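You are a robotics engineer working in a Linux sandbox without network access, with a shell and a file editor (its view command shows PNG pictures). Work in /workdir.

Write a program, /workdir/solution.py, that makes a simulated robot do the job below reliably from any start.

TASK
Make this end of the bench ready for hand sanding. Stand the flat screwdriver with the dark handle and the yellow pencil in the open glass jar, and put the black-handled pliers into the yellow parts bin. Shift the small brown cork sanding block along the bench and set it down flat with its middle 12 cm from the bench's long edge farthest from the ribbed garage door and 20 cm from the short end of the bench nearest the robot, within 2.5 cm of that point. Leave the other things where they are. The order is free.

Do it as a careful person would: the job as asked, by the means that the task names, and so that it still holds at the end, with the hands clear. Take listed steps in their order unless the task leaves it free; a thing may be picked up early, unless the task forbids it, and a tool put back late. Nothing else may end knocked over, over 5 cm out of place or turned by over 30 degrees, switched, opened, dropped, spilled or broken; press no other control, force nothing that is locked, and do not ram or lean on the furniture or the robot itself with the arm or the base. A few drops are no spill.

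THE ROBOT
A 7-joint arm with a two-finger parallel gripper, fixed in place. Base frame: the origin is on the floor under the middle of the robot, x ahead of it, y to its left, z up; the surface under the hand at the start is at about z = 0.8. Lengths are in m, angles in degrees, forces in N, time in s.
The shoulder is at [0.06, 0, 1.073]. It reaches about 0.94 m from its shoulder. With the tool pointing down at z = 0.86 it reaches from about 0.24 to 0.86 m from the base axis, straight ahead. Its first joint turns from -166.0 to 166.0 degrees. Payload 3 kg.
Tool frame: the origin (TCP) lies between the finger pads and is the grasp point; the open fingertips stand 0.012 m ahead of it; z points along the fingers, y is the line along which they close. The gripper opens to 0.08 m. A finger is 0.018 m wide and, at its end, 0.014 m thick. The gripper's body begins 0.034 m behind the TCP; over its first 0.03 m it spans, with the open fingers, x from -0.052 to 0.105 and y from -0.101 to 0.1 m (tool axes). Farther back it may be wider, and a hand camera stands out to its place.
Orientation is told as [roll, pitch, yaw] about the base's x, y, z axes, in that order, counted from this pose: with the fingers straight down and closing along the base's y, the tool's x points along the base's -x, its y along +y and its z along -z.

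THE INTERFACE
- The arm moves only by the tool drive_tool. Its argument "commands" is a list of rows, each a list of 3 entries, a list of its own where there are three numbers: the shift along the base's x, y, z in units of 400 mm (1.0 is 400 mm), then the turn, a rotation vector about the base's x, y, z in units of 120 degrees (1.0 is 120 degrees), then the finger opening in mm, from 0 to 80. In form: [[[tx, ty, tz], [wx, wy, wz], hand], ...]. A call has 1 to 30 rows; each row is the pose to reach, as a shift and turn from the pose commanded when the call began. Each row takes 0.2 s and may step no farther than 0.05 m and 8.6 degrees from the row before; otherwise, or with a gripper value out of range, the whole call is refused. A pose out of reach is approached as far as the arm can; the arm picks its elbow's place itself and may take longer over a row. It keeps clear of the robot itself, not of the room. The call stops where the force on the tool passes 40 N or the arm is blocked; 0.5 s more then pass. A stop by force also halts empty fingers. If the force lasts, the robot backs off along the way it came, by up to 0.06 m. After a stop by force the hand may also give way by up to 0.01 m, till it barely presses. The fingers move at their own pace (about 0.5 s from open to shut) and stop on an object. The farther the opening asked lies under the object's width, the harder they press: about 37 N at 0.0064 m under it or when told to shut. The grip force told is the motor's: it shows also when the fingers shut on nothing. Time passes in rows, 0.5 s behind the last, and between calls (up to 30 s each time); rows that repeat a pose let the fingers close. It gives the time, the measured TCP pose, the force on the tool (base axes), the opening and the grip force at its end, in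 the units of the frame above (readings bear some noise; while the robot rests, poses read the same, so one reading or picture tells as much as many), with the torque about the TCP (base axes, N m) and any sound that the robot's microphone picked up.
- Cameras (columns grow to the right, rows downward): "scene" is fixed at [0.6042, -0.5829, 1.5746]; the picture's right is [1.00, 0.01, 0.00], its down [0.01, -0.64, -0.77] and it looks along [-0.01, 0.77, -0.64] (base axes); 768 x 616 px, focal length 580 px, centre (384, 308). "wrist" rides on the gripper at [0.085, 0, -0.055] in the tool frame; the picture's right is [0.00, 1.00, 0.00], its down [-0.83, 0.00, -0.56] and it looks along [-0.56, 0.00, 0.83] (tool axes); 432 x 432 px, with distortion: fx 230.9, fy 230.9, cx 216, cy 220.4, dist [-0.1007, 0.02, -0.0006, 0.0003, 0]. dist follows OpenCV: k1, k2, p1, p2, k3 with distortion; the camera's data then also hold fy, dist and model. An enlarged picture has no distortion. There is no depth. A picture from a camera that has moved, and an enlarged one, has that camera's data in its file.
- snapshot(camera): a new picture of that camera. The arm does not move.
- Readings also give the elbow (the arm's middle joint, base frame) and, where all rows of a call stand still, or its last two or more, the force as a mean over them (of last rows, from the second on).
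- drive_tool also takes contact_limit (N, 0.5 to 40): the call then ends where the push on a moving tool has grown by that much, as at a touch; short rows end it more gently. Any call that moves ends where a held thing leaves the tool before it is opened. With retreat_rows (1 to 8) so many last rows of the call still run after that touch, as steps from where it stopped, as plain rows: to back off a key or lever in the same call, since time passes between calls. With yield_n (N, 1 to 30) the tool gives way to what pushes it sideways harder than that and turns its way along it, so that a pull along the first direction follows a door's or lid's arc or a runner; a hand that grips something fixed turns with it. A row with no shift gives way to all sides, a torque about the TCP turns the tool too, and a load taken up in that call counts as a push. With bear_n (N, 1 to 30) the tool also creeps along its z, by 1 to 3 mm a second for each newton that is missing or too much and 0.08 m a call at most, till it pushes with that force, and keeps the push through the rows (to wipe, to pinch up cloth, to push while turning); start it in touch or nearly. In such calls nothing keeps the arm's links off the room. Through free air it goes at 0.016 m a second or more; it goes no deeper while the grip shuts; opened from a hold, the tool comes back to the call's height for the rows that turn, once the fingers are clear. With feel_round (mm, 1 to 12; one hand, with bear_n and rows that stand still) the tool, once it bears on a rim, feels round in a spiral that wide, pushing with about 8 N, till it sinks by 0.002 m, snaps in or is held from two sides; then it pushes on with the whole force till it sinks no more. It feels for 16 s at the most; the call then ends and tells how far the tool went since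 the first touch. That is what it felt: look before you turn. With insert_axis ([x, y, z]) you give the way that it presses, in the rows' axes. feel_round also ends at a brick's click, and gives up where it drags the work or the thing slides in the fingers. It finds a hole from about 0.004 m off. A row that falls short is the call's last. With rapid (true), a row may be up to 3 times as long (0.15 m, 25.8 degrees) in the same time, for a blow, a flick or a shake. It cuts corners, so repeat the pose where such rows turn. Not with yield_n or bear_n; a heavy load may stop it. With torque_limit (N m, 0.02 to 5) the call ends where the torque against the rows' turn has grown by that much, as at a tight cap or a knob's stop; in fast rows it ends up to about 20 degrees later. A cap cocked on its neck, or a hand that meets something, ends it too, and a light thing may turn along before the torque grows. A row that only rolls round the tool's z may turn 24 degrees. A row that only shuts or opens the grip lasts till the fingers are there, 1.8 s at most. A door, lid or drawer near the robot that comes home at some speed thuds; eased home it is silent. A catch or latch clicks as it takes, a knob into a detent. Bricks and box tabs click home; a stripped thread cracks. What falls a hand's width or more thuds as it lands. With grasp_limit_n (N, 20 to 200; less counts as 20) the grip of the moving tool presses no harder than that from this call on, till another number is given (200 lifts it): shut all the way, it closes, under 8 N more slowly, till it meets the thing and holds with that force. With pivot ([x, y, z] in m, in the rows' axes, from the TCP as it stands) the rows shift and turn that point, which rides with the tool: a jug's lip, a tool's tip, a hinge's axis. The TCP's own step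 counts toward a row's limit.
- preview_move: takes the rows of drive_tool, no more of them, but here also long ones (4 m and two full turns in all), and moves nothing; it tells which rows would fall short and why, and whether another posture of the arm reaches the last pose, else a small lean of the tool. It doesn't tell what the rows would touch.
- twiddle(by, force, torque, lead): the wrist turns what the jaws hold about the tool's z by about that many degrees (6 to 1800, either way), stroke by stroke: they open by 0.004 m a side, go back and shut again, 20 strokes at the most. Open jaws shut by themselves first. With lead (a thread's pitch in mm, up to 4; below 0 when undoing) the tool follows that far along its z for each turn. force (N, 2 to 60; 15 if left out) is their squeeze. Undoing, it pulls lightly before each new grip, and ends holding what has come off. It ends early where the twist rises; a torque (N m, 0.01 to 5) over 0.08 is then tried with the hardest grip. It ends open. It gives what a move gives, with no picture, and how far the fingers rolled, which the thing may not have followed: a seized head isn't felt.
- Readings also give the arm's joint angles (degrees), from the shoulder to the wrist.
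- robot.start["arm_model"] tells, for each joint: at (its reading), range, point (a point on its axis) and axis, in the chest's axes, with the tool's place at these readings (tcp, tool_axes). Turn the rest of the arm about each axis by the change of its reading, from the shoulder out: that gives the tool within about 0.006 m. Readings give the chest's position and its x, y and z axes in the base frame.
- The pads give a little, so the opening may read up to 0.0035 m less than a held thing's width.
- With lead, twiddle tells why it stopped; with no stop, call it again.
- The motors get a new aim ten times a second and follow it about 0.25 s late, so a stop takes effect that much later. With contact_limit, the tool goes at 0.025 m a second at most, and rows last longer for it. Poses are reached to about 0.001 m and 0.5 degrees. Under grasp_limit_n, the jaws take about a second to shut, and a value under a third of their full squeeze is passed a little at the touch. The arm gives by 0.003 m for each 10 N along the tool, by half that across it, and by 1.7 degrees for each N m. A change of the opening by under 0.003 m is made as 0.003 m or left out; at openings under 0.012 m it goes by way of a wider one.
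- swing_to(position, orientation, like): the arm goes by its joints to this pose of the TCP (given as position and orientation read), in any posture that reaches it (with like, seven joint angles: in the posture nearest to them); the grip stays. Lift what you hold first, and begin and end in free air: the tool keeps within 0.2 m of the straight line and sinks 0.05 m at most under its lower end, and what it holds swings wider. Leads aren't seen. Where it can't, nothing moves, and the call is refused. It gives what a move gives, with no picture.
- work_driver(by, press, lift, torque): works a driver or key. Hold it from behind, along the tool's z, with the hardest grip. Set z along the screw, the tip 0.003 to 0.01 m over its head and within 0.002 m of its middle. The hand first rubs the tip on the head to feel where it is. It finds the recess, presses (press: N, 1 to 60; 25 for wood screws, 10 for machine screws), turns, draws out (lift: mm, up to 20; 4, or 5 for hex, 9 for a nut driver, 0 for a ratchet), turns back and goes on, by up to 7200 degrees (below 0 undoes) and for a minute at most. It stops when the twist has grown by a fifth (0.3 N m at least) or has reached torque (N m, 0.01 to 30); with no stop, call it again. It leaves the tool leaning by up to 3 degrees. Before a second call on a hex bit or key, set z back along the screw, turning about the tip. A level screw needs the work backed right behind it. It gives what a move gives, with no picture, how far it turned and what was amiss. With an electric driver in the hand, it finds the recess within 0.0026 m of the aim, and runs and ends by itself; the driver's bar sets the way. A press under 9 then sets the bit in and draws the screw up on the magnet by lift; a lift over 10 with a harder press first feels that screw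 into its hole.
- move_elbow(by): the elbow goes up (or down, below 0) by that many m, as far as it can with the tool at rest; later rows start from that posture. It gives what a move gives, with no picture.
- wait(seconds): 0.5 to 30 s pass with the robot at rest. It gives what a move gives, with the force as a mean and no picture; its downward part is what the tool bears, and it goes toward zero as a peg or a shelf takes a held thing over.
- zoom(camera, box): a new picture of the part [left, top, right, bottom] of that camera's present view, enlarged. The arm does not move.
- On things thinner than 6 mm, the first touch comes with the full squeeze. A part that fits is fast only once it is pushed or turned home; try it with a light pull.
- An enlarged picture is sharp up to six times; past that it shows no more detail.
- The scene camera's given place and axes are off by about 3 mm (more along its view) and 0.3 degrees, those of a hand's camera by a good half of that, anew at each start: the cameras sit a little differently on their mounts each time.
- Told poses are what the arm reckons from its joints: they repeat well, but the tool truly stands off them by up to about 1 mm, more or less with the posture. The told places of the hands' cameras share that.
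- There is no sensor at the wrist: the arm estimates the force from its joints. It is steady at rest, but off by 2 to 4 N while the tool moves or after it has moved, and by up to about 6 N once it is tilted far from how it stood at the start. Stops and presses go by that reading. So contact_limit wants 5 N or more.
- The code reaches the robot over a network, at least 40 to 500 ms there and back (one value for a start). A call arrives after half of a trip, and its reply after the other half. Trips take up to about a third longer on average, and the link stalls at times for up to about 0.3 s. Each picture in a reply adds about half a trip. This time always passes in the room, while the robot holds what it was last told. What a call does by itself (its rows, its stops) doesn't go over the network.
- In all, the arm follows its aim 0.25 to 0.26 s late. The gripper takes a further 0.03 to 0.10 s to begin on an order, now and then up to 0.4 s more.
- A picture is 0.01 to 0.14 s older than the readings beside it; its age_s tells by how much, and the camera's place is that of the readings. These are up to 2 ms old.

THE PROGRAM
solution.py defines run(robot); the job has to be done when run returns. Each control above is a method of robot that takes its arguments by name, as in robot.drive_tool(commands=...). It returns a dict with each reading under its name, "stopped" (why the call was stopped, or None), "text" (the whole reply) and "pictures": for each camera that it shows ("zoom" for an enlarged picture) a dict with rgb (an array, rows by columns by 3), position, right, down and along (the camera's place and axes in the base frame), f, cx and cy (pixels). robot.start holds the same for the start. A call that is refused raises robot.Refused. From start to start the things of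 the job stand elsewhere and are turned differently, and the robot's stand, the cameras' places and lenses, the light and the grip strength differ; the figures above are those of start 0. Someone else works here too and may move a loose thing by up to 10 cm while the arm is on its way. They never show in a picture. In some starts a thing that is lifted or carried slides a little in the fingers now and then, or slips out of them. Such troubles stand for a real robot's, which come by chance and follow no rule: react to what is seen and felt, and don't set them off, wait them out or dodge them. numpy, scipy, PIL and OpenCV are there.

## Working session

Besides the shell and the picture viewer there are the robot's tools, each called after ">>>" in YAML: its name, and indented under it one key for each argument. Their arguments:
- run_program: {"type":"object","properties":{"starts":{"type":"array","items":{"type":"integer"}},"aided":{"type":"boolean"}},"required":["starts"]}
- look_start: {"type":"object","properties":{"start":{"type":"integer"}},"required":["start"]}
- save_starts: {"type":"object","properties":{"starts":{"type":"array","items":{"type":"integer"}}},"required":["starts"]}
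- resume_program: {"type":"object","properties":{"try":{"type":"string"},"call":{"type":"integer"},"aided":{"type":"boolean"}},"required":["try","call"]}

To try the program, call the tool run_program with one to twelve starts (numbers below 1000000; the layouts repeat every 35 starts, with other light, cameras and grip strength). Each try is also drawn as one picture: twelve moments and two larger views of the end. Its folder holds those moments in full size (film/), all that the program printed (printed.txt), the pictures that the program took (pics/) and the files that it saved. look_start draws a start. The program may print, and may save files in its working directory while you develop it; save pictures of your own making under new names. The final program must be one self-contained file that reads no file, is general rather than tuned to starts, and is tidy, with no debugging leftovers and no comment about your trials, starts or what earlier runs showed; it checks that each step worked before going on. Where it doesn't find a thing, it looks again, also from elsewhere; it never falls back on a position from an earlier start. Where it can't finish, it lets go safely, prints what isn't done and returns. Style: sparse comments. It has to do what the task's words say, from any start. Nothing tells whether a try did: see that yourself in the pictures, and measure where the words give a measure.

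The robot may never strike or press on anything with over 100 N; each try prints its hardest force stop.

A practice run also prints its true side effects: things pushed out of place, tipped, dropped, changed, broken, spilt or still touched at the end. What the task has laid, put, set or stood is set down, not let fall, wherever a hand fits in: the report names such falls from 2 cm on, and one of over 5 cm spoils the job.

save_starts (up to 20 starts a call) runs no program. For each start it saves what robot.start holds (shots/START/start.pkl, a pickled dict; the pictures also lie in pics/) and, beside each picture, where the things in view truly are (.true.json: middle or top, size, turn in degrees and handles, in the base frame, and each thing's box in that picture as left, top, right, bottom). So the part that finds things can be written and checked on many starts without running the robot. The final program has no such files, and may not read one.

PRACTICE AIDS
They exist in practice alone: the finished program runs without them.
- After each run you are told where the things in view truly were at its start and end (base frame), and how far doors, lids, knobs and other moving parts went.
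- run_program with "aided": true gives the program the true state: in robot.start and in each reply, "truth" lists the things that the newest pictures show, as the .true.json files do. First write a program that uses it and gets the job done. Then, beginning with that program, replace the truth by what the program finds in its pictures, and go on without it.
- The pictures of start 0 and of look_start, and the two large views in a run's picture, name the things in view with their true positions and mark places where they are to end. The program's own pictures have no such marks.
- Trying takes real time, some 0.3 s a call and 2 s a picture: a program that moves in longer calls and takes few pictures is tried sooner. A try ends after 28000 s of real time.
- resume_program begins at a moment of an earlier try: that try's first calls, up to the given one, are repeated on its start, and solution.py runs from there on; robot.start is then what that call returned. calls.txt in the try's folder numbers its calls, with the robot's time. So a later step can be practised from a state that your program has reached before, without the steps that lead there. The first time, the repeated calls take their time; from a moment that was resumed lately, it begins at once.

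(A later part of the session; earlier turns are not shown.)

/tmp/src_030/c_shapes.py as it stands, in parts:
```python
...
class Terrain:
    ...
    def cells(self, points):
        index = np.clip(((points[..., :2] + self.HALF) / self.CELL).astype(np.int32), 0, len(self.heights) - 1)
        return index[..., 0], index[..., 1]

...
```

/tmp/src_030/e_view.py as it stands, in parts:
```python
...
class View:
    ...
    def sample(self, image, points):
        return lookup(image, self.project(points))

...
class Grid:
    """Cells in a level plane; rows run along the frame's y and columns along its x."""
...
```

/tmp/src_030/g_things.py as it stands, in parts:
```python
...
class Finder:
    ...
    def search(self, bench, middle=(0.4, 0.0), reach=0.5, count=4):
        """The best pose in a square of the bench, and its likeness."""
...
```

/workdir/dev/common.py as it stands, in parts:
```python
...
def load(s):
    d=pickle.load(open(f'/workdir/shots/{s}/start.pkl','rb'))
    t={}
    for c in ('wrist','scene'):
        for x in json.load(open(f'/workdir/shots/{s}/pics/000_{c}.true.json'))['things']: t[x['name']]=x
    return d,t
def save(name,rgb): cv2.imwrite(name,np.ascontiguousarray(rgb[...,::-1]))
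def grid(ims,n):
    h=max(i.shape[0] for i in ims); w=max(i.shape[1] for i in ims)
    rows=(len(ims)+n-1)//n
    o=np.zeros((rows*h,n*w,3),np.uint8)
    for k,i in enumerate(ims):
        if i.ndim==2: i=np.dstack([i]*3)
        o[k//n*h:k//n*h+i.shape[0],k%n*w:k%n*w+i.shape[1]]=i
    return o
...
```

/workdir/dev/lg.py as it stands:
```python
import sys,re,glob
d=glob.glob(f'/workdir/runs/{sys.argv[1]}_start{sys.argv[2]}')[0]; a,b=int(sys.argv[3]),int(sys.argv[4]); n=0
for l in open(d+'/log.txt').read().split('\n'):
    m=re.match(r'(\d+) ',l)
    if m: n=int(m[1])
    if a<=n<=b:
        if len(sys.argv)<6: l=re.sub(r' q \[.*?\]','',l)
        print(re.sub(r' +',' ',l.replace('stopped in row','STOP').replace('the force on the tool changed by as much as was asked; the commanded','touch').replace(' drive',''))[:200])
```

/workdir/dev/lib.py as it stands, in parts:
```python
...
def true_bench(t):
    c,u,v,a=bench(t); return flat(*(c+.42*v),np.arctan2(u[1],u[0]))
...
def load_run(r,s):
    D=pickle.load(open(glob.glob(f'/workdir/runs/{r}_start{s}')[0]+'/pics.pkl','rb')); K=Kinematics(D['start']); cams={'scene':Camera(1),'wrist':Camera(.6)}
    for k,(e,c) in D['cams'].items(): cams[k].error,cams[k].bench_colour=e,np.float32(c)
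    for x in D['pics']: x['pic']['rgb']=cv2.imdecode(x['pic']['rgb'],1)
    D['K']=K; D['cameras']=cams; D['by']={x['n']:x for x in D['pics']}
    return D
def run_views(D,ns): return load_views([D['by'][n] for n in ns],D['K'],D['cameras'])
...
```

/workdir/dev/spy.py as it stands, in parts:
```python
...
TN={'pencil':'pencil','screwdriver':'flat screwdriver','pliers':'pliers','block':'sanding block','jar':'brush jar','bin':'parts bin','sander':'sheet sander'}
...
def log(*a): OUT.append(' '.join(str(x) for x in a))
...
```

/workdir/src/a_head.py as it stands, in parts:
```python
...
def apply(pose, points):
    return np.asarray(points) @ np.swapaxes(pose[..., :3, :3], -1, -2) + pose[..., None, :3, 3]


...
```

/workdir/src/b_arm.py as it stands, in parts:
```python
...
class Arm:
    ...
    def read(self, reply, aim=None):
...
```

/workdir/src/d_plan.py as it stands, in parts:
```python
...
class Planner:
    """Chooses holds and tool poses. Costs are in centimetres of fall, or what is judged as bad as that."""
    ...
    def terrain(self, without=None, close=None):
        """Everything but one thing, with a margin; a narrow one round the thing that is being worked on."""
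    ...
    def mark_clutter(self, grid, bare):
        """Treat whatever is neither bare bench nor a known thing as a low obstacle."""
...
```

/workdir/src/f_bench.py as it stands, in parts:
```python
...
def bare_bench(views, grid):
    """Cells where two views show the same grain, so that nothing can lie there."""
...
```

>>> run_program:
  starts: [146,170,140,141,147,150,155,159]
  aided: true

```text
start 146: the program ran to its end; ended at 1130 s after 546 calls; force stops 0; side effects: bench pliers on the floor; bench pliers was dropped, not set down; pliers was let fall 88 cm into its place; picture: runs/036_start146/film.png
truly, at the start (base frame, m): flat screwdriver middle [0.164, 0.669, 0.813], turned -123.0 degrees; brush jar middle [0.434, 0.836, 0.879], turned -20.0 degrees; pencil middle [0.289, 0.709, 0.804], turned -77.0 degrees; pliers middle [0.154, 0.428, 0.808], turned 83.0 degrees; parts bin middle [0.674, 0.634, 0.862], turned -56.0 degrees; sanding block middle [0.026, 0.685, 0.815], turned -90.0 degrees; bench top top [0.42, 1.54, 0.8], turned -90.0 degrees
truly, at the end (base frame, m): flat screwdriver middle [0.42, 0.825, 0.911], turned 34.0 degrees; brush jar middle [0.434, 0.836, 0.879], turned -20.0 degrees; pencil middle [0.446, 0.844, 0.875], turned -58.0 degrees; pliers middle [-0.134, 0.445, 0.009], turned 109.0 degrees; parts bin middle [0.674, 0.634, 0.862], turned -56.0 degrees; sanding block middle [0.121, 0.522, 0.815], turned -90.0 degrees; bench top top [0.42, 1.54, 0.8], turned -90.0 degrees; sheet sander switch middle [0.331, 0.437, 0.969], slid to 0.0 (shut 0.0, open 0.01); sheet sander middle [0.325, 0.43, 0.883], turned 52.0 degrees; front paper clamp middle [0.381, 0.54, 0.819], turned to -0.0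 degrees (shut 0.0, open 70.0)
truly, parts that move: sheet sander switch slides from 0 (shut) to 10 (open) mm: 0 at the start, 0 to 0 on the way, 0 at the end; front paper clamp turns from 0 (shut) to 70 (open) degrees: -0 at the start, -0 to -0 on the way, -0 at the end; rear paper clamp turns from 0 (shut) to 70 (open) degrees: -0 at the start, -0 to -0 on the way, -0 at the end
pencil: the pencil slipped out of the fingers
pencil: the pencil slipped out of the fingers
pliers: the pliers slipped out of the fingers
pliers: cannot see the pliers in the bin
pliers: cannot see the pliers in the bin
screwdriver: the screwdriver slipped out of the fingers
screwdriver: the screwdriver slipped out of the fingers
screwdriver: the screwdriver slipped out of the fingers
pliers: cannot see the pliers in the bin
pliers: cannot see the pliers in the bin
block: the block slipped out of the fingers
block: the block slipped out of the fingers
pliers: cannot see the pliers in the bin
pliers: cannot see the pliers in the bin
pliers: cannot see the pliers in the bin
pliers: cannot see the pliers in the bin
Not done: the pliers.

start 170: the program ran to its end; ended at 1082 s after 508 calls; force stops 0; side effects: bench pliers on the floor; sanding block was dropped, not set down; bench pliers was dropped, not set down; picture: runs/036_start170/film.png
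truly, at the start (base frame, m): flat screwdriver middle [0.569, 0.236, 0.813], turned 147.0 degrees; brush jar middle [0.743, -0.174, 0.879], turned -123.0 degrees; pencil middle [0.609, 0.111, 0.804], turned -167.0 degrees; pliers middle [0.325, 0.364, 0.808], turned -21.0 degrees; parts bin middle [0.382, -0.219, 0.862], turned -6.0 degrees; sanding block middle [0.592, 0.369, 0.815], turned 180.0 degrees; bench top top [1.44, -0.021, 0.8], turned 180.0 degrees; sheet sander switch middle [0.337, 0.069, 0.969], slid to 0.0 (shut 0.0, open 0.01); sheet sander middle [0.33, 0.074, 0.883], turned -38.0 degrees; rear paper clamp middle [0.297, 0.13, 0.819], turned to -0.0 degrees (shut 0.0, open 70.0)
truly, at the end (base frame, m): flat screwdriver middle [0.743, -0.174, 0.905], turned 87.0 degrees; brush jar middle [0.743, -0.174, 0.879], turned -123.0 degrees; pencil middle [0.735, -0.174, 0.867], turned 34.0 degrees; parts bin middle [0.382, -0.219, 0.862], turned -6.0 degrees; sanding block middle [0.42, 0.278, 0.815], turned 0.0 degrees; sheet sander switch middle [0.337, 0.069, 0.969], slid to 0.0 (shut 0.0, open 0.01); sheet sander middle [0.33, 0.074, 0.883], turned -38.0 degrees; front paper clamp middle [0.44, 0.019, 0.819], turned to -0.0 degrees (shut 0.0, open 70.0)
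truly, parts that move: sheet sander switch slides from 0 (shut) to 10 (open) mm: 0 at the start, 0 to 0 on the way, 0 at the end; rear paper clamp turns from 0 (shut) to 70 (open) degrees: -0 at the start, -0 to -0 on the way, -0 at the end; front paper clamp turns from 0 (shut) to 70 (open) degrees: -0 at the start, -0 to -0 on the way, -0 at the end
pencil: the pencil slipped out of the fingers
pliers: the pliers slipped out of the fingers
pliers: the pliers slipped out of the fingers
pliers: cannot see the pliers in the bin
screwdriver: the screwdriver slipped out of the fingers
screwdriver: the screwdriver slipped out of the fingers
screwdriver: cannot see the screwdriver in the jar
pliers: cannot see the pliers in the bin
pliers: cannot see the pliers in the bin
block: the block slipped out of the fingers
block: the block slipped out of the fingers
pliers: cannot see the pliers in the bin
pliers: cannot see the pliers in the bin
pliers: cannot see the pliers in the bin
pliers: cannot see the pliers in the bin
Not done: the pliers.

start 140: the program ran to its end; ended at 953 s after 451 calls; force stops 0; side effects: none; picture: runs/036_start140/film.png
truly, at the start (base frame, m): flat screwdriver middle [0.527, 0.058, 0.813], turned -78.0 degrees; brush jar middle [0.701, 0.351, 0.879], turned 168.0 degrees; pencil middle [0.587, 0.175, 0.804], turned -32.0 degrees; pliers middle [0.721, -0.15, 0.808], turned 140.0 degrees; parts bin middle [0.892, 0.305, 0.862], turned -51.0 degrees; sanding block middle [0.402, 0.214, 0.815], turned -45.0 degrees
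truly, at the end (base frame, m): flat screwdriver middle [0.703, 0.351, 0.905], turned 111.0 degrees; brush jar middle [0.701, 0.351, 0.879], turned 168.0 degrees; pencil middle [0.704, 0.366, 0.874], turned 49.0 degrees; pliers middle [0.899, 0.313, 0.812], turned -164.0 degrees; parts bin middle [0.894, 0.304, 0.862], turned -52.0 degrees; sanding block middle [0.603, -0.076, 0.815], turned -45.0 degrees; sheet sander switch middle [0.809, 0.013, 0.969], slid to 0.0 (shut 0.0, open 0.01); rear paper clamp middle [0.794, -0.059, 0.819], turned to -0.0 degrees (shut 0.0, open 70.0); sheet sander middle [0.81, 0.004, 0.883], turned 97.0 degrees; front paper clamp middle [0.772, 0.121, 0.819], turned to -0.0 degrees (shut 0.0, open 70.0)
truly, parts that move: front paper clamp turns from 0 (shut) to 70 (open) degrees: -0 at the start, -0 to -0 on the way, -0 at the end; sheet sander switch slides from 0 (shut) to 10 (open) mm: 0 at the start, 0 to 0 on the way, 0 at the end; rear paper clamp turns from 0 (shut) to 70 (open) degrees: -0 at the start, -0 to -0 on the way, -0 at the end
pencil: the pencil slipped out of the fingers
pliers: the pliers slipped out of the fingers
pliers: the pliers slipped out of the fingers
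pliers: the pliers slipped out of the fingers
pliers: the pliers slipped out of the fingers
screwdriver: the screwdriver slipped out of the fingers
screwdriver: the screwdriver slipped out of the fingers
block: the block slipped out of the fingers
block: the block slipped out of the fingers

start 141: the program ran to its end; ended at 933 s after 488 calls; force stops 0; side effects: bench pliers on the floor; picture: runs/036_start141/film.png
truly, at the start (base frame, m): flat screwdriver middle [0.431, 0.464, 0.813], turned -33.0 degrees; brush jar middle [0.292, 0.645, 0.879], turned 103.0 degrees; pencil middle [0.391, 0.589, 0.804], turned 13.0 degrees; pliers middle [0.693, 0.365, 0.808], turned 159.0 degrees; parts bin middle [0.382, 0.846, 0.862], turned -83.0 degrees; sanding block middle [0.256, 0.486, 0.815], turned 0.0 degrees; bench top top [-0.44, 0.72, 0.8], turned 0.0 degrees
truly, at the end (base frame, m): flat screwdriver middle [0.293, 0.643, 0.904], turned -8.0 degrees; brush jar middle [0.292, 0.645, 0.879], turned 103.0 degrees; pencil middle [0.288, 0.639, 0.871], turned 137.0 degrees; parts bin middle [0.382, 0.846, 0.862], turned -83.0 degrees; sanding block middle [0.58, 0.42, 0.815], turned 0.0 degrees; bench top top [-0.44, 0.72, 0.8], turned 0.0 degrees; long mitred rail middle [0.085, 0.613, 0.819], turned 88.0 degrees; front paper clamp middle [0.56, 0.681, 0.819], turned to -0.0 degrees (shut 0.0, open 70.0); sheet sander switch middle [0.663, 0.631, 0.969], slid to 0.0 (shut 0.0, open 0.01); claw hammer middle [0.163, 1.054, 0.813], turned 0.0 degrees
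truly, parts that move: front paper clamp turns from 0 (shut) to 70 (open) degrees: -0 at the start, -0 to -0 on the way, -0 at the end; sheet sander switch slides from 0 (shut) to 10 (open) mm: 0 at the start, 0 to 0 on the way, 0 at the end; rear paper clamp turns from 0 (shut) to 70 (open) degrees: -0 at the start, -0 to -0 on the way, -0 at the end
pencil: the pencil slipped out of the fingers
pliers: the pliers slipped out of the fingers
pliers: the pliers slipped out of the fingers
pliers: cannot see the pliers in the bin
screwdriver: the screwdriver slipped out of the fingers
screwdriver: the screwdriver slipped out of the fingers
pliers: cannot see the pliers in the bin
pliers: cannot see the pliers in the bin
block: the block slipped out of the fingers
block: the block slipped out of the fingers
pliers: cannot see the pliers in the bin
pliers: cannot see the pliers in the bin
pliers: cannot see the pliers in the bin
pliers: cannot see the pliers in the bin
Not done: the pliers.

start 147: the program ran to its end; ended at 1768 s after 859 calls; force stops 4, the hardest at 59 N; side effects: sanding block was dropped, not set down; sanding block was let fall 15 cm into its place; picture: runs/036_start147/film.png
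truly, at the start (base frame, m): flat screwdriver middle [0.279, 0.306, 0.813], turned -78.0 degrees; brush jar middle [0.358, 0.682, 0.879], turned 62.0 degrees; pencil middle [0.339, 0.423, 0.804], turned -32.0 degrees; pliers middle [0.402, 0.069, 0.808], turned -91.0 degrees; parts bin middle [0.727, 0.528, 0.862], turned -55.0 degrees; sanding block middle [0.057, 0.356, 0.815], turned -45.0 degrees
truly, at the end (base frame, m): flat screwdriver middle [0.361, 0.685, 0.905], turned 137.0 degrees; brush jar middle [0.358, 0.682, 0.879], turned 62.0 degrees; pencil middle [0.357, 0.682, 0.865], turned 64.0 degrees; parts bin middle [0.726, 0.528, 0.862], turned -55.0 degrees; sanding block middle [0.328, 0.232, 0.831], turned 127.0 degrees; sheet sander switch middle [0.561, 0.261, 0.969], slid to 0.0 (shut 0.0, open 0.01); sheet sander middle [0.562, 0.252, 0.883], turned 97.0 degrees; front paper clamp middle [0.524, 0.369, 0.819], turned to -0.0 degrees (shut 0.0, open 70.0); rear paper clamp middle [0.546, 0.189, 0.819], turned to -0.0 degrees (shut 0.0, open 70.0)
truly, parts that move: sheet sander switch slides from 0 (shut) to 10 (open) mm: 0 at the start, 0 to 0 on the way, 0 at the end; front paper clamp turns from 0 (shut) to 70 (open) degrees: -0 at the start, -0 to -0 on the way, -0 at the end; rear paper clamp turns from 0 (shut) to 70 (open) degrees: -0 at the start, -0 to -0 on the way, -0 at the end
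pencil: the pencil slipped out of the fingers
pliers: the pliers slipped out of the fingers
pliers: the pliers slipped out of the fingers
pliers: the fingers did not close on the pliers
screwdriver: the screwdriver slipped out of the fingers
screwdriver: the screwdriver slipped out of the fingers
pliers: the pliers slipped out of the fingers
pliers: the pliers slipped out of the fingers
block: the block slipped out of the fingers
block: the block slipped out of the fingers
block: could not get the fingers round the block
block: could not get the fingers round the block
block: could not get the fingers round the block
block: could not get the fingers round the block
block: could not get the fingers round the block
block: could not get the fingers round the block
block: could not get the fingers round the block
Not done: the block.

start 150: the program ran to its end; ended at 1256 s after 619 calls; force stops 0; side effects: sanding block on the floor; sanding block was dropped, not set down; bench pliers was dropped, not set down; pliers was let fall 8 cm into its place; picture: runs/036_start150/film.png
truly, at the start (base frame, m): flat screwdriver middle [0.527, -0.012, 0.813], turned -78.0 degrees; brush jar middle [0.581, 0.33, 0.879], turned 15.0 degrees; pencil middle [0.587, 0.105, 0.804], turned -32.0 degrees; pliers middle [0.593, -0.254, 0.808], turned -65.0 degrees; parts bin middle [0.907, 0.221, 0.862], turned -148.0 degrees; sanding block middle [0.402, -0.052, 0.815], turned -45.0 degrees; long mitred rail middle [0.387, 0.339, 0.819], turned 43.0 degrees
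truly, at the end (base frame, m): brush jar middle [0.581, 0.33, 0.879], turned 15.0 degrees; pliers middle [0.654, -0.222, 0.808], turned -152.0 degrees; parts bin middle [0.907, 0.221, 0.862], turned -148.0 degrees; sanding block middle [-0.082, -0.432, 0.015], turned -139.0 degrees; long mitred rail middle [0.387, 0.339, 0.819], turned 43.0 degrees
truly, parts that move: front paper clamp turns from 0 (shut) to 70 (open) degrees: -0 at the start, -0 to -0 on the way, -0 at the end; sheet sander switch slides from 0 (shut) to 10 (open) mm: 0 at the start, 0 to 0 on the way, 0 at the end; rear paper clamp turns from 0 (shut) to 70 (open) degrees: -0 at the start, -0 to -0 on the way, -0 at the end
pencil: the pencil slipped out of the fingers
pliers: the pliers slipped out of the fingers
pliers: found no way to bring the pliers into the bin
pliers: found no way to bring the pliers into the bin
screwdriver: the screwdriver slipped out of the fingers
screwdriver: the screwdriver slipped out of the fingers
screwdriver: the screwdriver slipped out of the fingers
pliers: found no way to bring the pliers into the bin
pliers: found no way to bring the pliers into the bin
block: the block slipped out of the fingers
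block: cannot find the block
block: cannot find the block
pliers: found no way to bring the pliers into the bin
pliers: found no way to bring the pliers into the bin
block: cannot find the block
block: the fingers did not close on the block
pliers: the pliers slipped out of the fingers
pliers: the pliers slipped out of the fingers
pliers: the pliers slipped out of the fingers
block: lost sight of the block
block: lost sight of the block
block: lost sight of the block
block: the fingers did not close on the block
Not done: the pliers.
Not done: the block.

start 155: the program ran to its end; ended at 1080 s after 549 calls; force stops 0; side effects: sanding block was dropped, not set down; screwdriver was dropped, not set down; picture: runs/036_start155/film.png
truly, at the start (base frame, m): flat screwdriver middle [0.414, 0.319, 0.813], turned -123.0 degrees; brush jar middle [0.755, 0.48, 0.879], turned -118.0 degrees; pencil middle [0.539, 0.359, 0.804], turned -77.0 degrees; pliers middle [0.373, 0.038, 0.808], turned 120.0 degrees; parts bin middle [0.872, 0.199, 0.862], turned -29.0 degrees; sanding block middle [0.327, 0.518, 0.815], turned -90.0 degrees; bench top top [0.67, 1.19, 0.8], turned -90.0 degrees
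truly, at the end (base frame, m): flat screwdriver middle [0.718, 0.407, 0.814], turned -68.0 degrees; brush jar middle [0.756, 0.48, 0.879], turned -118.0 degrees; pencil middle [0.765, 0.481, 0.872], turned -82.0 degrees; pliers middle [0.874, 0.22, 0.812], turned -134.0 degrees; parts bin middle [0.871, 0.198, 0.862], turned -29.0 degrees; sanding block middle [0.369, 0.174, 0.815], turned -90.0 degrees; bench top top [0.67, 1.19, 0.8], turned -90.0 degrees; sheet sander switch middle [0.581, 0.087, 0.969], slid to 0.0 (shut 0.0, open 0.01); sheet sander middle [0.575, 0.08, 0.883], turned 52.0 degrees; front paper clamp middle [0.631, 0.19, 0.819], turned to -0.0 degrees (shut 0.0, open 70.0)
truly, parts that move: sheet sander switch slides from 0 (shut) to 10 (open) mm: 0 at the start, 0 to 0 on the way, 0 at the end; front paper clamp turns from 0 (shut) to 70 (open) degrees: -0 at the start, -0 to -0 on the way, -0 at the end; rear paper clamp turns from 0 (shut) to 70 (open) degrees: -0 at the start, -0 to -0 on the way, -0 at the end
pencil: the pencil slipped out of the fingers
pliers: the pliers slipped out of the fingers
pliers: the pliers slipped out of the fingers
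pliers: the pliers slipped out of the fingers
pliers: the pliers slipped out of the fingers
screwdriver: the screwdriver slipped out of the fingers
screwdriver: the screwdriver slipped out of the fingers
screwdriver: found no way to bring the screwdriver into the jar
pliers: the pliers slipped out of the fingers
screwdriver: found no way to bring the screwdriver into the jar
screwdriver: found no way to bring the screwdriver into the jar
block: the block slipped out of the fingers
block: the block slipped out of the fingers
block: the block slipped out of the fingers
screwdriver: found no way to bring the screwdriver into the jar
screwdriver: found no way to bring the screwdriver into the jar
screwdriver: found no way to bring the screwdriver into the jar
screwdriver: found no way to bring the screwdriver into the jar
Not done: the screwdriver.

start 159: the program ran to its end; ended at 1089 s after 565 calls; force stops 0; side effects: bench pliers was dropped, not set down; sanding block was dropped, not set down; pliers was let fall 25 cm into its place; picture: runs/036_start159/film.png
truly, at the start (base frame, m): flat screwdriver middle [0.589, 0.216, 0.813], turned -168.0 degrees; brush jar middle [0.904, 0.033, 0.879], turned 123.0 degrees; pencil middle [0.706, 0.156, 0.804], turned -122.0 degrees; pliers middle [0.385, 0.126, 0.808], turned -132.0 degrees; parts bin middle [0.805, -0.228, 0.862], turned 132.0 degrees; sanding block middle [0.771, 0.322, 0.815], turned -135.0 degrees; bench top top [1.386, 0.651, 0.8], turned -135.0 degrees; sheet sander switch middle [0.543, -0.066, 0.969], slid to 0.0 (shut 0.0, open 0.01); sheet sander middle [0.534, -0.067, 0.883], turned 7.0 degrees; rear paper clamp middle [0.472, -0.051, 0.819], turned to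 -0.0 degrees (shut 0.0, open 70.0)
truly, at the end (base frame, m): flat screwdriver middle [0.905, 0.036, 0.904], turned 135.0 degrees; brush jar middle [0.904, 0.033, 0.879], turned 123.0 degrees; pencil middle [0.924, 0.034, 0.876], turned -76.0 degrees; pliers middle [0.488, 0.032, 0.808], turned -165.0 degrees; parts bin middle [0.805, -0.228, 0.862], turned 132.0 degrees; sanding block middle [0.453, 0.143, 0.815], turned -135.0 degrees
truly, parts that move: sheet sander switch slides from 0 (shut) to 10 (open) mm: 0 at the start, 0 to 0 on the way, 0 at the end; rear paper clamp turns from 0 (shut) to 70 (open) degrees: -0 at the start, -0 to -0 on the way, 0 at the end; front paper clamp turns from 0 (shut) to 70 (open) degrees: -0 at the start, -0 to -0 on the way, -0 at the end
pencil: cannot see the pencil in the jar
pencil: the pencil slipped out of the fingers
pliers: the pliers slipped out of the fingers
pliers: the pliers slipped out of the fingers
pliers: the pliers slipped out of the fingers
pliers: found no way to bring the pliers into the bin
screwdriver: the screwdriver slipped out of the fingers
screwdriver: the screwdriver slid to the fingertips, which calls for a fresh grip
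screwdriver: the screwdriver slipped out of the fingers
pliers: found no way to bring the pliers into the bin
pliers: found no way to bring the pliers into the bin
screwdriver: the screwdriver slipped out of the fingers
block: the block slipped out of the fingers
block: the block slipped out of the fingers
pliers: found no way to bring the pliers into the bin
pliers: found no way to bring the pliers into the bin
pliers: found no way to bring the pliers into the bin
pliers: found no way to bring the pliers into the bin
Not done: the pliers.
```

```bash
cd /workdir/dev; cat > t_drop.py <<'EOF'
from lib import *
import re,sys
for d in sorted(glob.glob(f'/workdir/runs/{sys.argv[1]}_start*')):
    L=open(d+'/log.txt').read().split('\n'); s=int(d.split('start')[1]); tb=np.linalg.inv(true_bench(load(s%35)[1])); D=load_run(sys.argv[1],s); o=[]
    for i,l in enumerate(L):
        if not('== DROP' in l or 'the held thing left' in l): continue
        j=i-1 if 'DROP' in l else i
        while not re.match(r'\d+ ',L[j]): j-=1
        m=re.match(r'(\d+) \w+ ([\d.]+) (\[.*?\])',L[j]); n=int(m[1]); p=np.array(eval(m[3]))
        k=i
        while not L[k].startswith('== take'): k-=1
        name=L[k].split()[2]; TN={'screwdriver':'flat screwdriver','block':'sanding block'}.get(name,name)
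        later=[x for x in D['pics'] if n<x['n']<n+22]
        w=later[-1]['truth'][TN]; e=np.array(w['centre'])
        b=apply(tb,[p,e]); ih=re.search(r' t(\d+) inhand (\[.*?\])',L[j])
        o.append(f"  {n} {'F' if 'DROP' in l else 'REAL'} {name[:4]} hand ({b[0,0]:.2f},{b[0,1]:.2f},{b[0,2]:.2f}) t{ih[1] if ih else ''} -> ({b[1,0]:.2f},{b[1,1]:.2f},{b[1,2]:.3f}) t{w['tilt']} d{np.linalg.norm((e-p)[:2])*100:.0f}")
    print(s); print('\n'.join(o))
EOF
python3 t_drop.py 036
```

```text
140
  31 F penc hand (0.37,0.15,0.19) t90 -> (0.37,0.15,0.004) t90 d0
  92 F plie hand (0.12,0.28,0.13) t1 -> (0.09,0.23,0.008) t179 d6
  125 F plie hand (0.14,0.25,0.22) t112 -> (0.25,0.26,0.008) t179 d11
  155 F plie hand (0.23,0.25,0.25) t179 -> (0.23,0.15,0.008) t1 d9
  185 F plie hand (0.28,0.16,0.26) t1 -> (0.29,0.31,0.012) t4 d15
  216 F scre hand (0.41,0.19,0.22) t56 -> (0.45,0.22,0.013) t92 d5
  244 F scre hand (0.47,0.21,0.18) t92 -> (0.46,0.22,0.013) t92 d1
  368 F bloc hand (0.56,0.25,0.14) t0 -> (0.56,0.25,0.015) t0 d0
  403 F bloc hand (0.48,0.26,0.20) t0 -> (0.49,0.26,0.015) t0 d1
141
  28 F penc hand (0.38,0.16,0.19) t90 -> (0.39,0.13,0.004) t90 d3
  117 F plie hand (0.11,0.36,0.13) t1 -> (0.14,0.38,0.008) t1 d4
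  152 F plie hand (0.10,0.38,0.28) t1 -> (-0.11,0.02,-0.792) t1 d41
  204 F scre hand (0.44,0.18,0.26) t22 -> (0.37,0.23,0.013) t5 d9
  232 F scre hand (0.38,0.22,0.20) t5 -> (0.37,0.23,0.013) t5 d2
  342 F bloc hand (0.37,0.27,0.23) t9 -> (0.39,0.25,0.015) t0 d2
  375 F bloc hand (0.31,0.27,0.20) t0 -> (0.31,0.27,0.015) t0 d0
146
  39 F penc hand (0.32,0.17,0.21) t101 -> (0.32,0.17,0.004) t90 d1
  95 REAL penc hand (0.26,0.28,0.09) t90 -> (0.24,0.23,0.004) t90 d5
  158 F plie hand (0.16,0.27,0.26) t1 -> (0.12,0.55,-0.791) t171 d29
  228 REAL scre hand (0.36,0.25,0.10) t2 -> (0.34,0.27,0.013) t3 d3
  259 F scre hand (0.39,0.20,0.24) t18 -> (0.33,0.25,0.013) t5 d8
  288 F scre hand (0.39,0.20,0.14) t5 -> (0.33,0.25,0.013) t5 d8
  398 F bloc hand (0.32,0.30,0.20) t0 -> (0.32,0.30,0.015) t0 d0
  431 F bloc hand (0.30,0.29,0.20) t0 -> (0.30,0.30,0.015) t0 d0
147
  28 F penc hand (0.40,0.07,0.11) t90 -> (0.39,0.13,0.004) t90 d6
  98 F plie hand (0.20,0.24,0.12) t1 -> (0.15,0.30,0.008) t1 d8
  129 F plie hand (0.20,0.25,0.28) t1 -> (0.18,0.24,0.008) t1 d2
  197 F scre hand (0.41,0.22,0.12) t3 -> (0.35,0.26,0.013) t3 d8
  230 F scre hand (0.43,0.15,0.25) t23 -> (0.37,0.26,0.016) t104 d13
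  333 F plie hand (0.19,0.29,0.25) t1 -> (0.19,0.24,0.008) t179 d5
  362 F plie hand (0.12,0.27,0.09) t179 -> (0.18,0.25,0.008) t179 d6
  457 F bloc hand (0.40,0.29,0.20) t6 -> (0.40,0.28,0.015) t0 d1
  490 F bloc hand (0.26,0.29,0.20) t2 -> (0.26,0.29,0.031) t90 d1
150
  31 F penc hand (0.35,0.15,0.19) t90 -> (0.35,0.15,0.004) t90 d0
  123 F plie hand (0.19,0.27,0.16) t2 -> (0.09,0.25,0.008) t1 d11
  178 REAL scre hand (0.41,0.21,0.10) t5 -> (0.35,0.25,0.013) t5 d7
  209 F scre hand (0.45,0.17,0.24) t16 -> (0.45,0.31,0.013) t88 d14
  240 F scre hand (0.55,0.20,0.26) t85 -> (0.48,0.25,0.013) t177 d8
  331 F bloc hand (0.35,0.30,0.22) t22 -> (0.48,0.98,-0.785) t0 d70
  455 REAL plie hand (0.07,0.29,0.03) t1 -> (0.10,0.26,0.008) t1 d4
  486 REAL plie hand (0.09,0.29,0.03) t1 -> (0.12,0.26,0.008) t1 d4
  517 F plie hand (0.13,0.25,0.19) t1 -> (0.11,0.32,0.008) t1 d7
155
  28 F penc hand (0.40,0.07,0.12) t90 -> (0.39,0.13,0.004) t90 d6
  92 F plie hand (0.13,0.28,0.13) t2 -> (0.17,0.26,0.008) t1 d4
  123 F plie hand (0.15,0.26,0.25) t1 -> (0.10,0.26,0.008) t1 d5
  155 F plie hand (0.26,0.24,0.26) t1 -> (0.16,0.36,0.008) t1 d15
  184 REAL plie hand (0.19,0.30,0.03) t1 -> (0.16,0.36,0.008) t1 d7
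  215 F scre hand (0.44,0.05,0.34) t65 -> (0.41,0.03,0.013) t95 d3
  246 F scre hand (0.46,0.05,0.27) t97 -> (0.44,-0.05,0.014) t165 d10
  290 F plie hand (0.23,0.22,0.24) t1 -> (0.26,0.35,0.008) t1 d13
  383 F bloc hand (0.55,0.28,0.14) t0 -> (0.55,0.28,0.015) t0 d0
  418 F bloc hand (0.49,0.28,0.20) t0 -> (0.50,0.29,0.015) t0 d0
  449 REAL bloc hand (0.50,0.28,0.10) t0 -> (0.50,0.28,0.015) t0 d0
159
  52 F penc hand (0.41,0.05,0.22) t97 -> (0.40,0.11,0.004) t90 d5
  140 REAL plie hand (0.21,0.29,0.11) t1 -> (0.16,0.29,0.008) t1 d5
  140 F plie hand (0.21,0.29,0.11) t1 -> (0.16,0.29,0.008) t1 d5
  171 F plie hand (0.22,0.28,0.09) t1 -> (0.16,0.28,0.008) t1 d7
  205 F plie hand (0.22,0.23,0.30) t8 -> (0.15,0.20,0.008) t179 d8
  245 F scre hand (0.41,0.22,0.14) t3 -> (0.35,0.26,0.013) t3 d8
  318 F scre hand (0.42,0.22,0.18) t5 -> (0.35,0.26,0.013) t5 d8
  371 REAL scre hand (0.41,0.23,0.13) t5 -> (0.36,0.25,0.013) t5 d6
  434 F bloc hand (0.42,0.24,0.20) t0 -> (0.42,0.24,0.015) t0 d0
  464 F bloc hand (0.42,0.24,0.15) t0 -> (0.42,0.24,0.015) t0 d0
170
  43 F penc hand (0.40,0.07,0.11) t90 -> (0.39,0.13,0.004) t90 d6
  109 F plie hand (0.20,0.37,0.11) t0 -> (0.24,0.35,0.008) t1 d5
  143 F plie hand (0.22,0.37,0.30) t1 -> (0.01,0.50,-0.788) t10 d25
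  192 F scre hand (0.41,0.22,0.18) t3 -> (0.34,0.26,0.013) t5 d8
  225 F scre hand (0.42,0.16,0.22) t7 -> (0.35,0.22,0.013) t92 d9
  356 F bloc hand (0.35,0.29,0.20) t0 -> (0.34,0.30,0.015) t0 d1
  389 F bloc hand (0.25,0.30,0.20) t0 -> (0.25,0.30,0.015) t0 d0
```

```bash
cd /workdir/dev; cat > t_cl.py <<'EOF'
from lib import *
import sys
ims=[]
for a in sys.argv[1:]:
    r,s,n=a.split(':'); n=int(n); D=load_run(r,s); L=open(glob.glob(f'/workdir/runs/{r}_start{s}')[0]+'/log.txt').read().split('\n')
    import re
    k=0; sv=[]
    for l in L:
        m=re.match(r'(\d+) ',l)
        if m: k=int(m[1])
        if l.startswith('== survey') and k<n: sv=k
    ns=[x['n'] for x in D['pics'] if x['n']>sv][:8+2*(sv==0)]; V=run_views(D,ns)
    pl=Planner(D['K']); pl.bench=D['bench']; last=[x for x in D['pics'] if x['n']>ns[-1]][0]; pl.things.update(last['things'])
    g=Grid(pl.bench,(0,.9),(-.42,.42),.002); bare=bare_bench(V,g); pl.mark_clutter(g,bare)
    im=np.nanmedian([v.sample(np.where(np.isnan(v.light)[...,None],np.nan,v.rgb).astype(np.float32),g.points) for v in V],0); im=(255*np.clip(np.nan_to_num(im)/200,0,1)**.7).astype(np.uint8)
    c=pl.clutter.heights[pl.clutter.cells(g.points)]>.81; im[c]=im[c]*.6+np.array([100,0,0])
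    t=pl.terrain(); m=(t.heights[t.cells(g.points)]>.802).astype(np.uint8); im=np.ascontiguousarray(im)
    cv2.drawContours(im,cv2.findContours(m,cv2.RETR_LIST,cv2.CHAIN_APPROX_NONE)[0],-1,(0,255,255),1)
    ims.append(im[::-1])
save('/workdir/v.png',grid(ims,4))
EOF
python3 t_cl.py 036:141:117 036:141:152 036:170:109 036:170:143 036:150:140 036:159:230 036:155:280 036:146:158 2>&1 | grep -v Warn | tail -3; python3 lg.py 036 141 105 118; python3 lg.py 036 170 100 110
```

```text
  im=np.nanmedian([v.sample(np.where(np.isnan(v.light)[...,None],np.nan,v.rgb).astype(np.float32),g.points) for v in V],0); im=(255*np.clip(np.nan_to_num(im)/200,0,1)**.7).astype(np.uint8)
105 203.1 [0.709, 0.351, 0.872] F 0.6 op 0.0755 
 see pliers [0.691 0.358 0.808] 159 err [-2. -7.] [0.53]
108 206.1 [0.709, 0.351, 0.825] F 0.5 op 0.0755 
109 208.7 [0.708, 0.351, 0.812] F 1.5 op 0.0755 STOP 9: touch pos 
110 209.5 [0.708, 0.352, 0.813] F 1.1 op 0.0755 
113 211.4 [0.708, 0.352, 0.813] F 0.9 op 0.0528 
114 212.6 [0.708, 0.351, 0.828] F -2.9 op 0.0528 pliers t1 inhand [-20. -8. 6.] 
115 215.0 [0.67, 0.362, 0.828] F -2.4 op 0.0528 pliers t1 inhand [-20. -7. 6.] 
116 216.3 [0.67, 0.362, 0.848] F -3.1 op 0.0528 pliers t1 inhand [-20. -8. 5.] 
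117 217.6 [0.67, 0.362, 0.928] F -4.7 op 0.0528 pliers t1 inhand [-20. -8. 6.] 
== DROP pliers [0.67 0.36 0.93]
118 219.2 [0.67, 0.362, 0.928] F -2.7 op 0.0607 pliers t1 inhand [-24. 29. 120.] 
100 243.7 [0.267, 0.397, 0.815] F 0.3 op 0.0765 STOP 9: touch pos 
101 244.6 [0.267, 0.397, 0.816] F 0.4 op 0.0765 
 see pliers [0.327 0.373 0.808] -21 err [2. 9.] [0.57]
104 246.8 [0.266, 0.396, 0.816] F 1.5 op 0.0542 
105 248.1 [0.267, 0.396, 0.831] F -1.1 op 0.0542 pliers t1 inhand [53. 9. 40.] 
106 254.8 [0.407, 0.359, 0.831] F -1.2 op 0.0542 pliers t0 inhand [53. 9. 41.] 
107 256.0 [0.421, 0.354, 0.83] F -2.5 op 0.0542 pliers t0 inhand [53. 9. 40.] 
108 257.3 [0.421, 0.354, 0.849] F -2.8 op 0.0541 pliers t0 inhand [52. 9. 41.] 
109 258.6 [0.42, 0.354, 0.908] F -2.7 op 0.0542 pliers t0 inhand [53. 10. 41.] 
== DROP pliers [0.42 0.35 0.91]
110 260.2 [0.421, 0.354, 0.907] F -1.2 op 0.0622 pliers t1 inhand [ -6. 13. 111.] 
```

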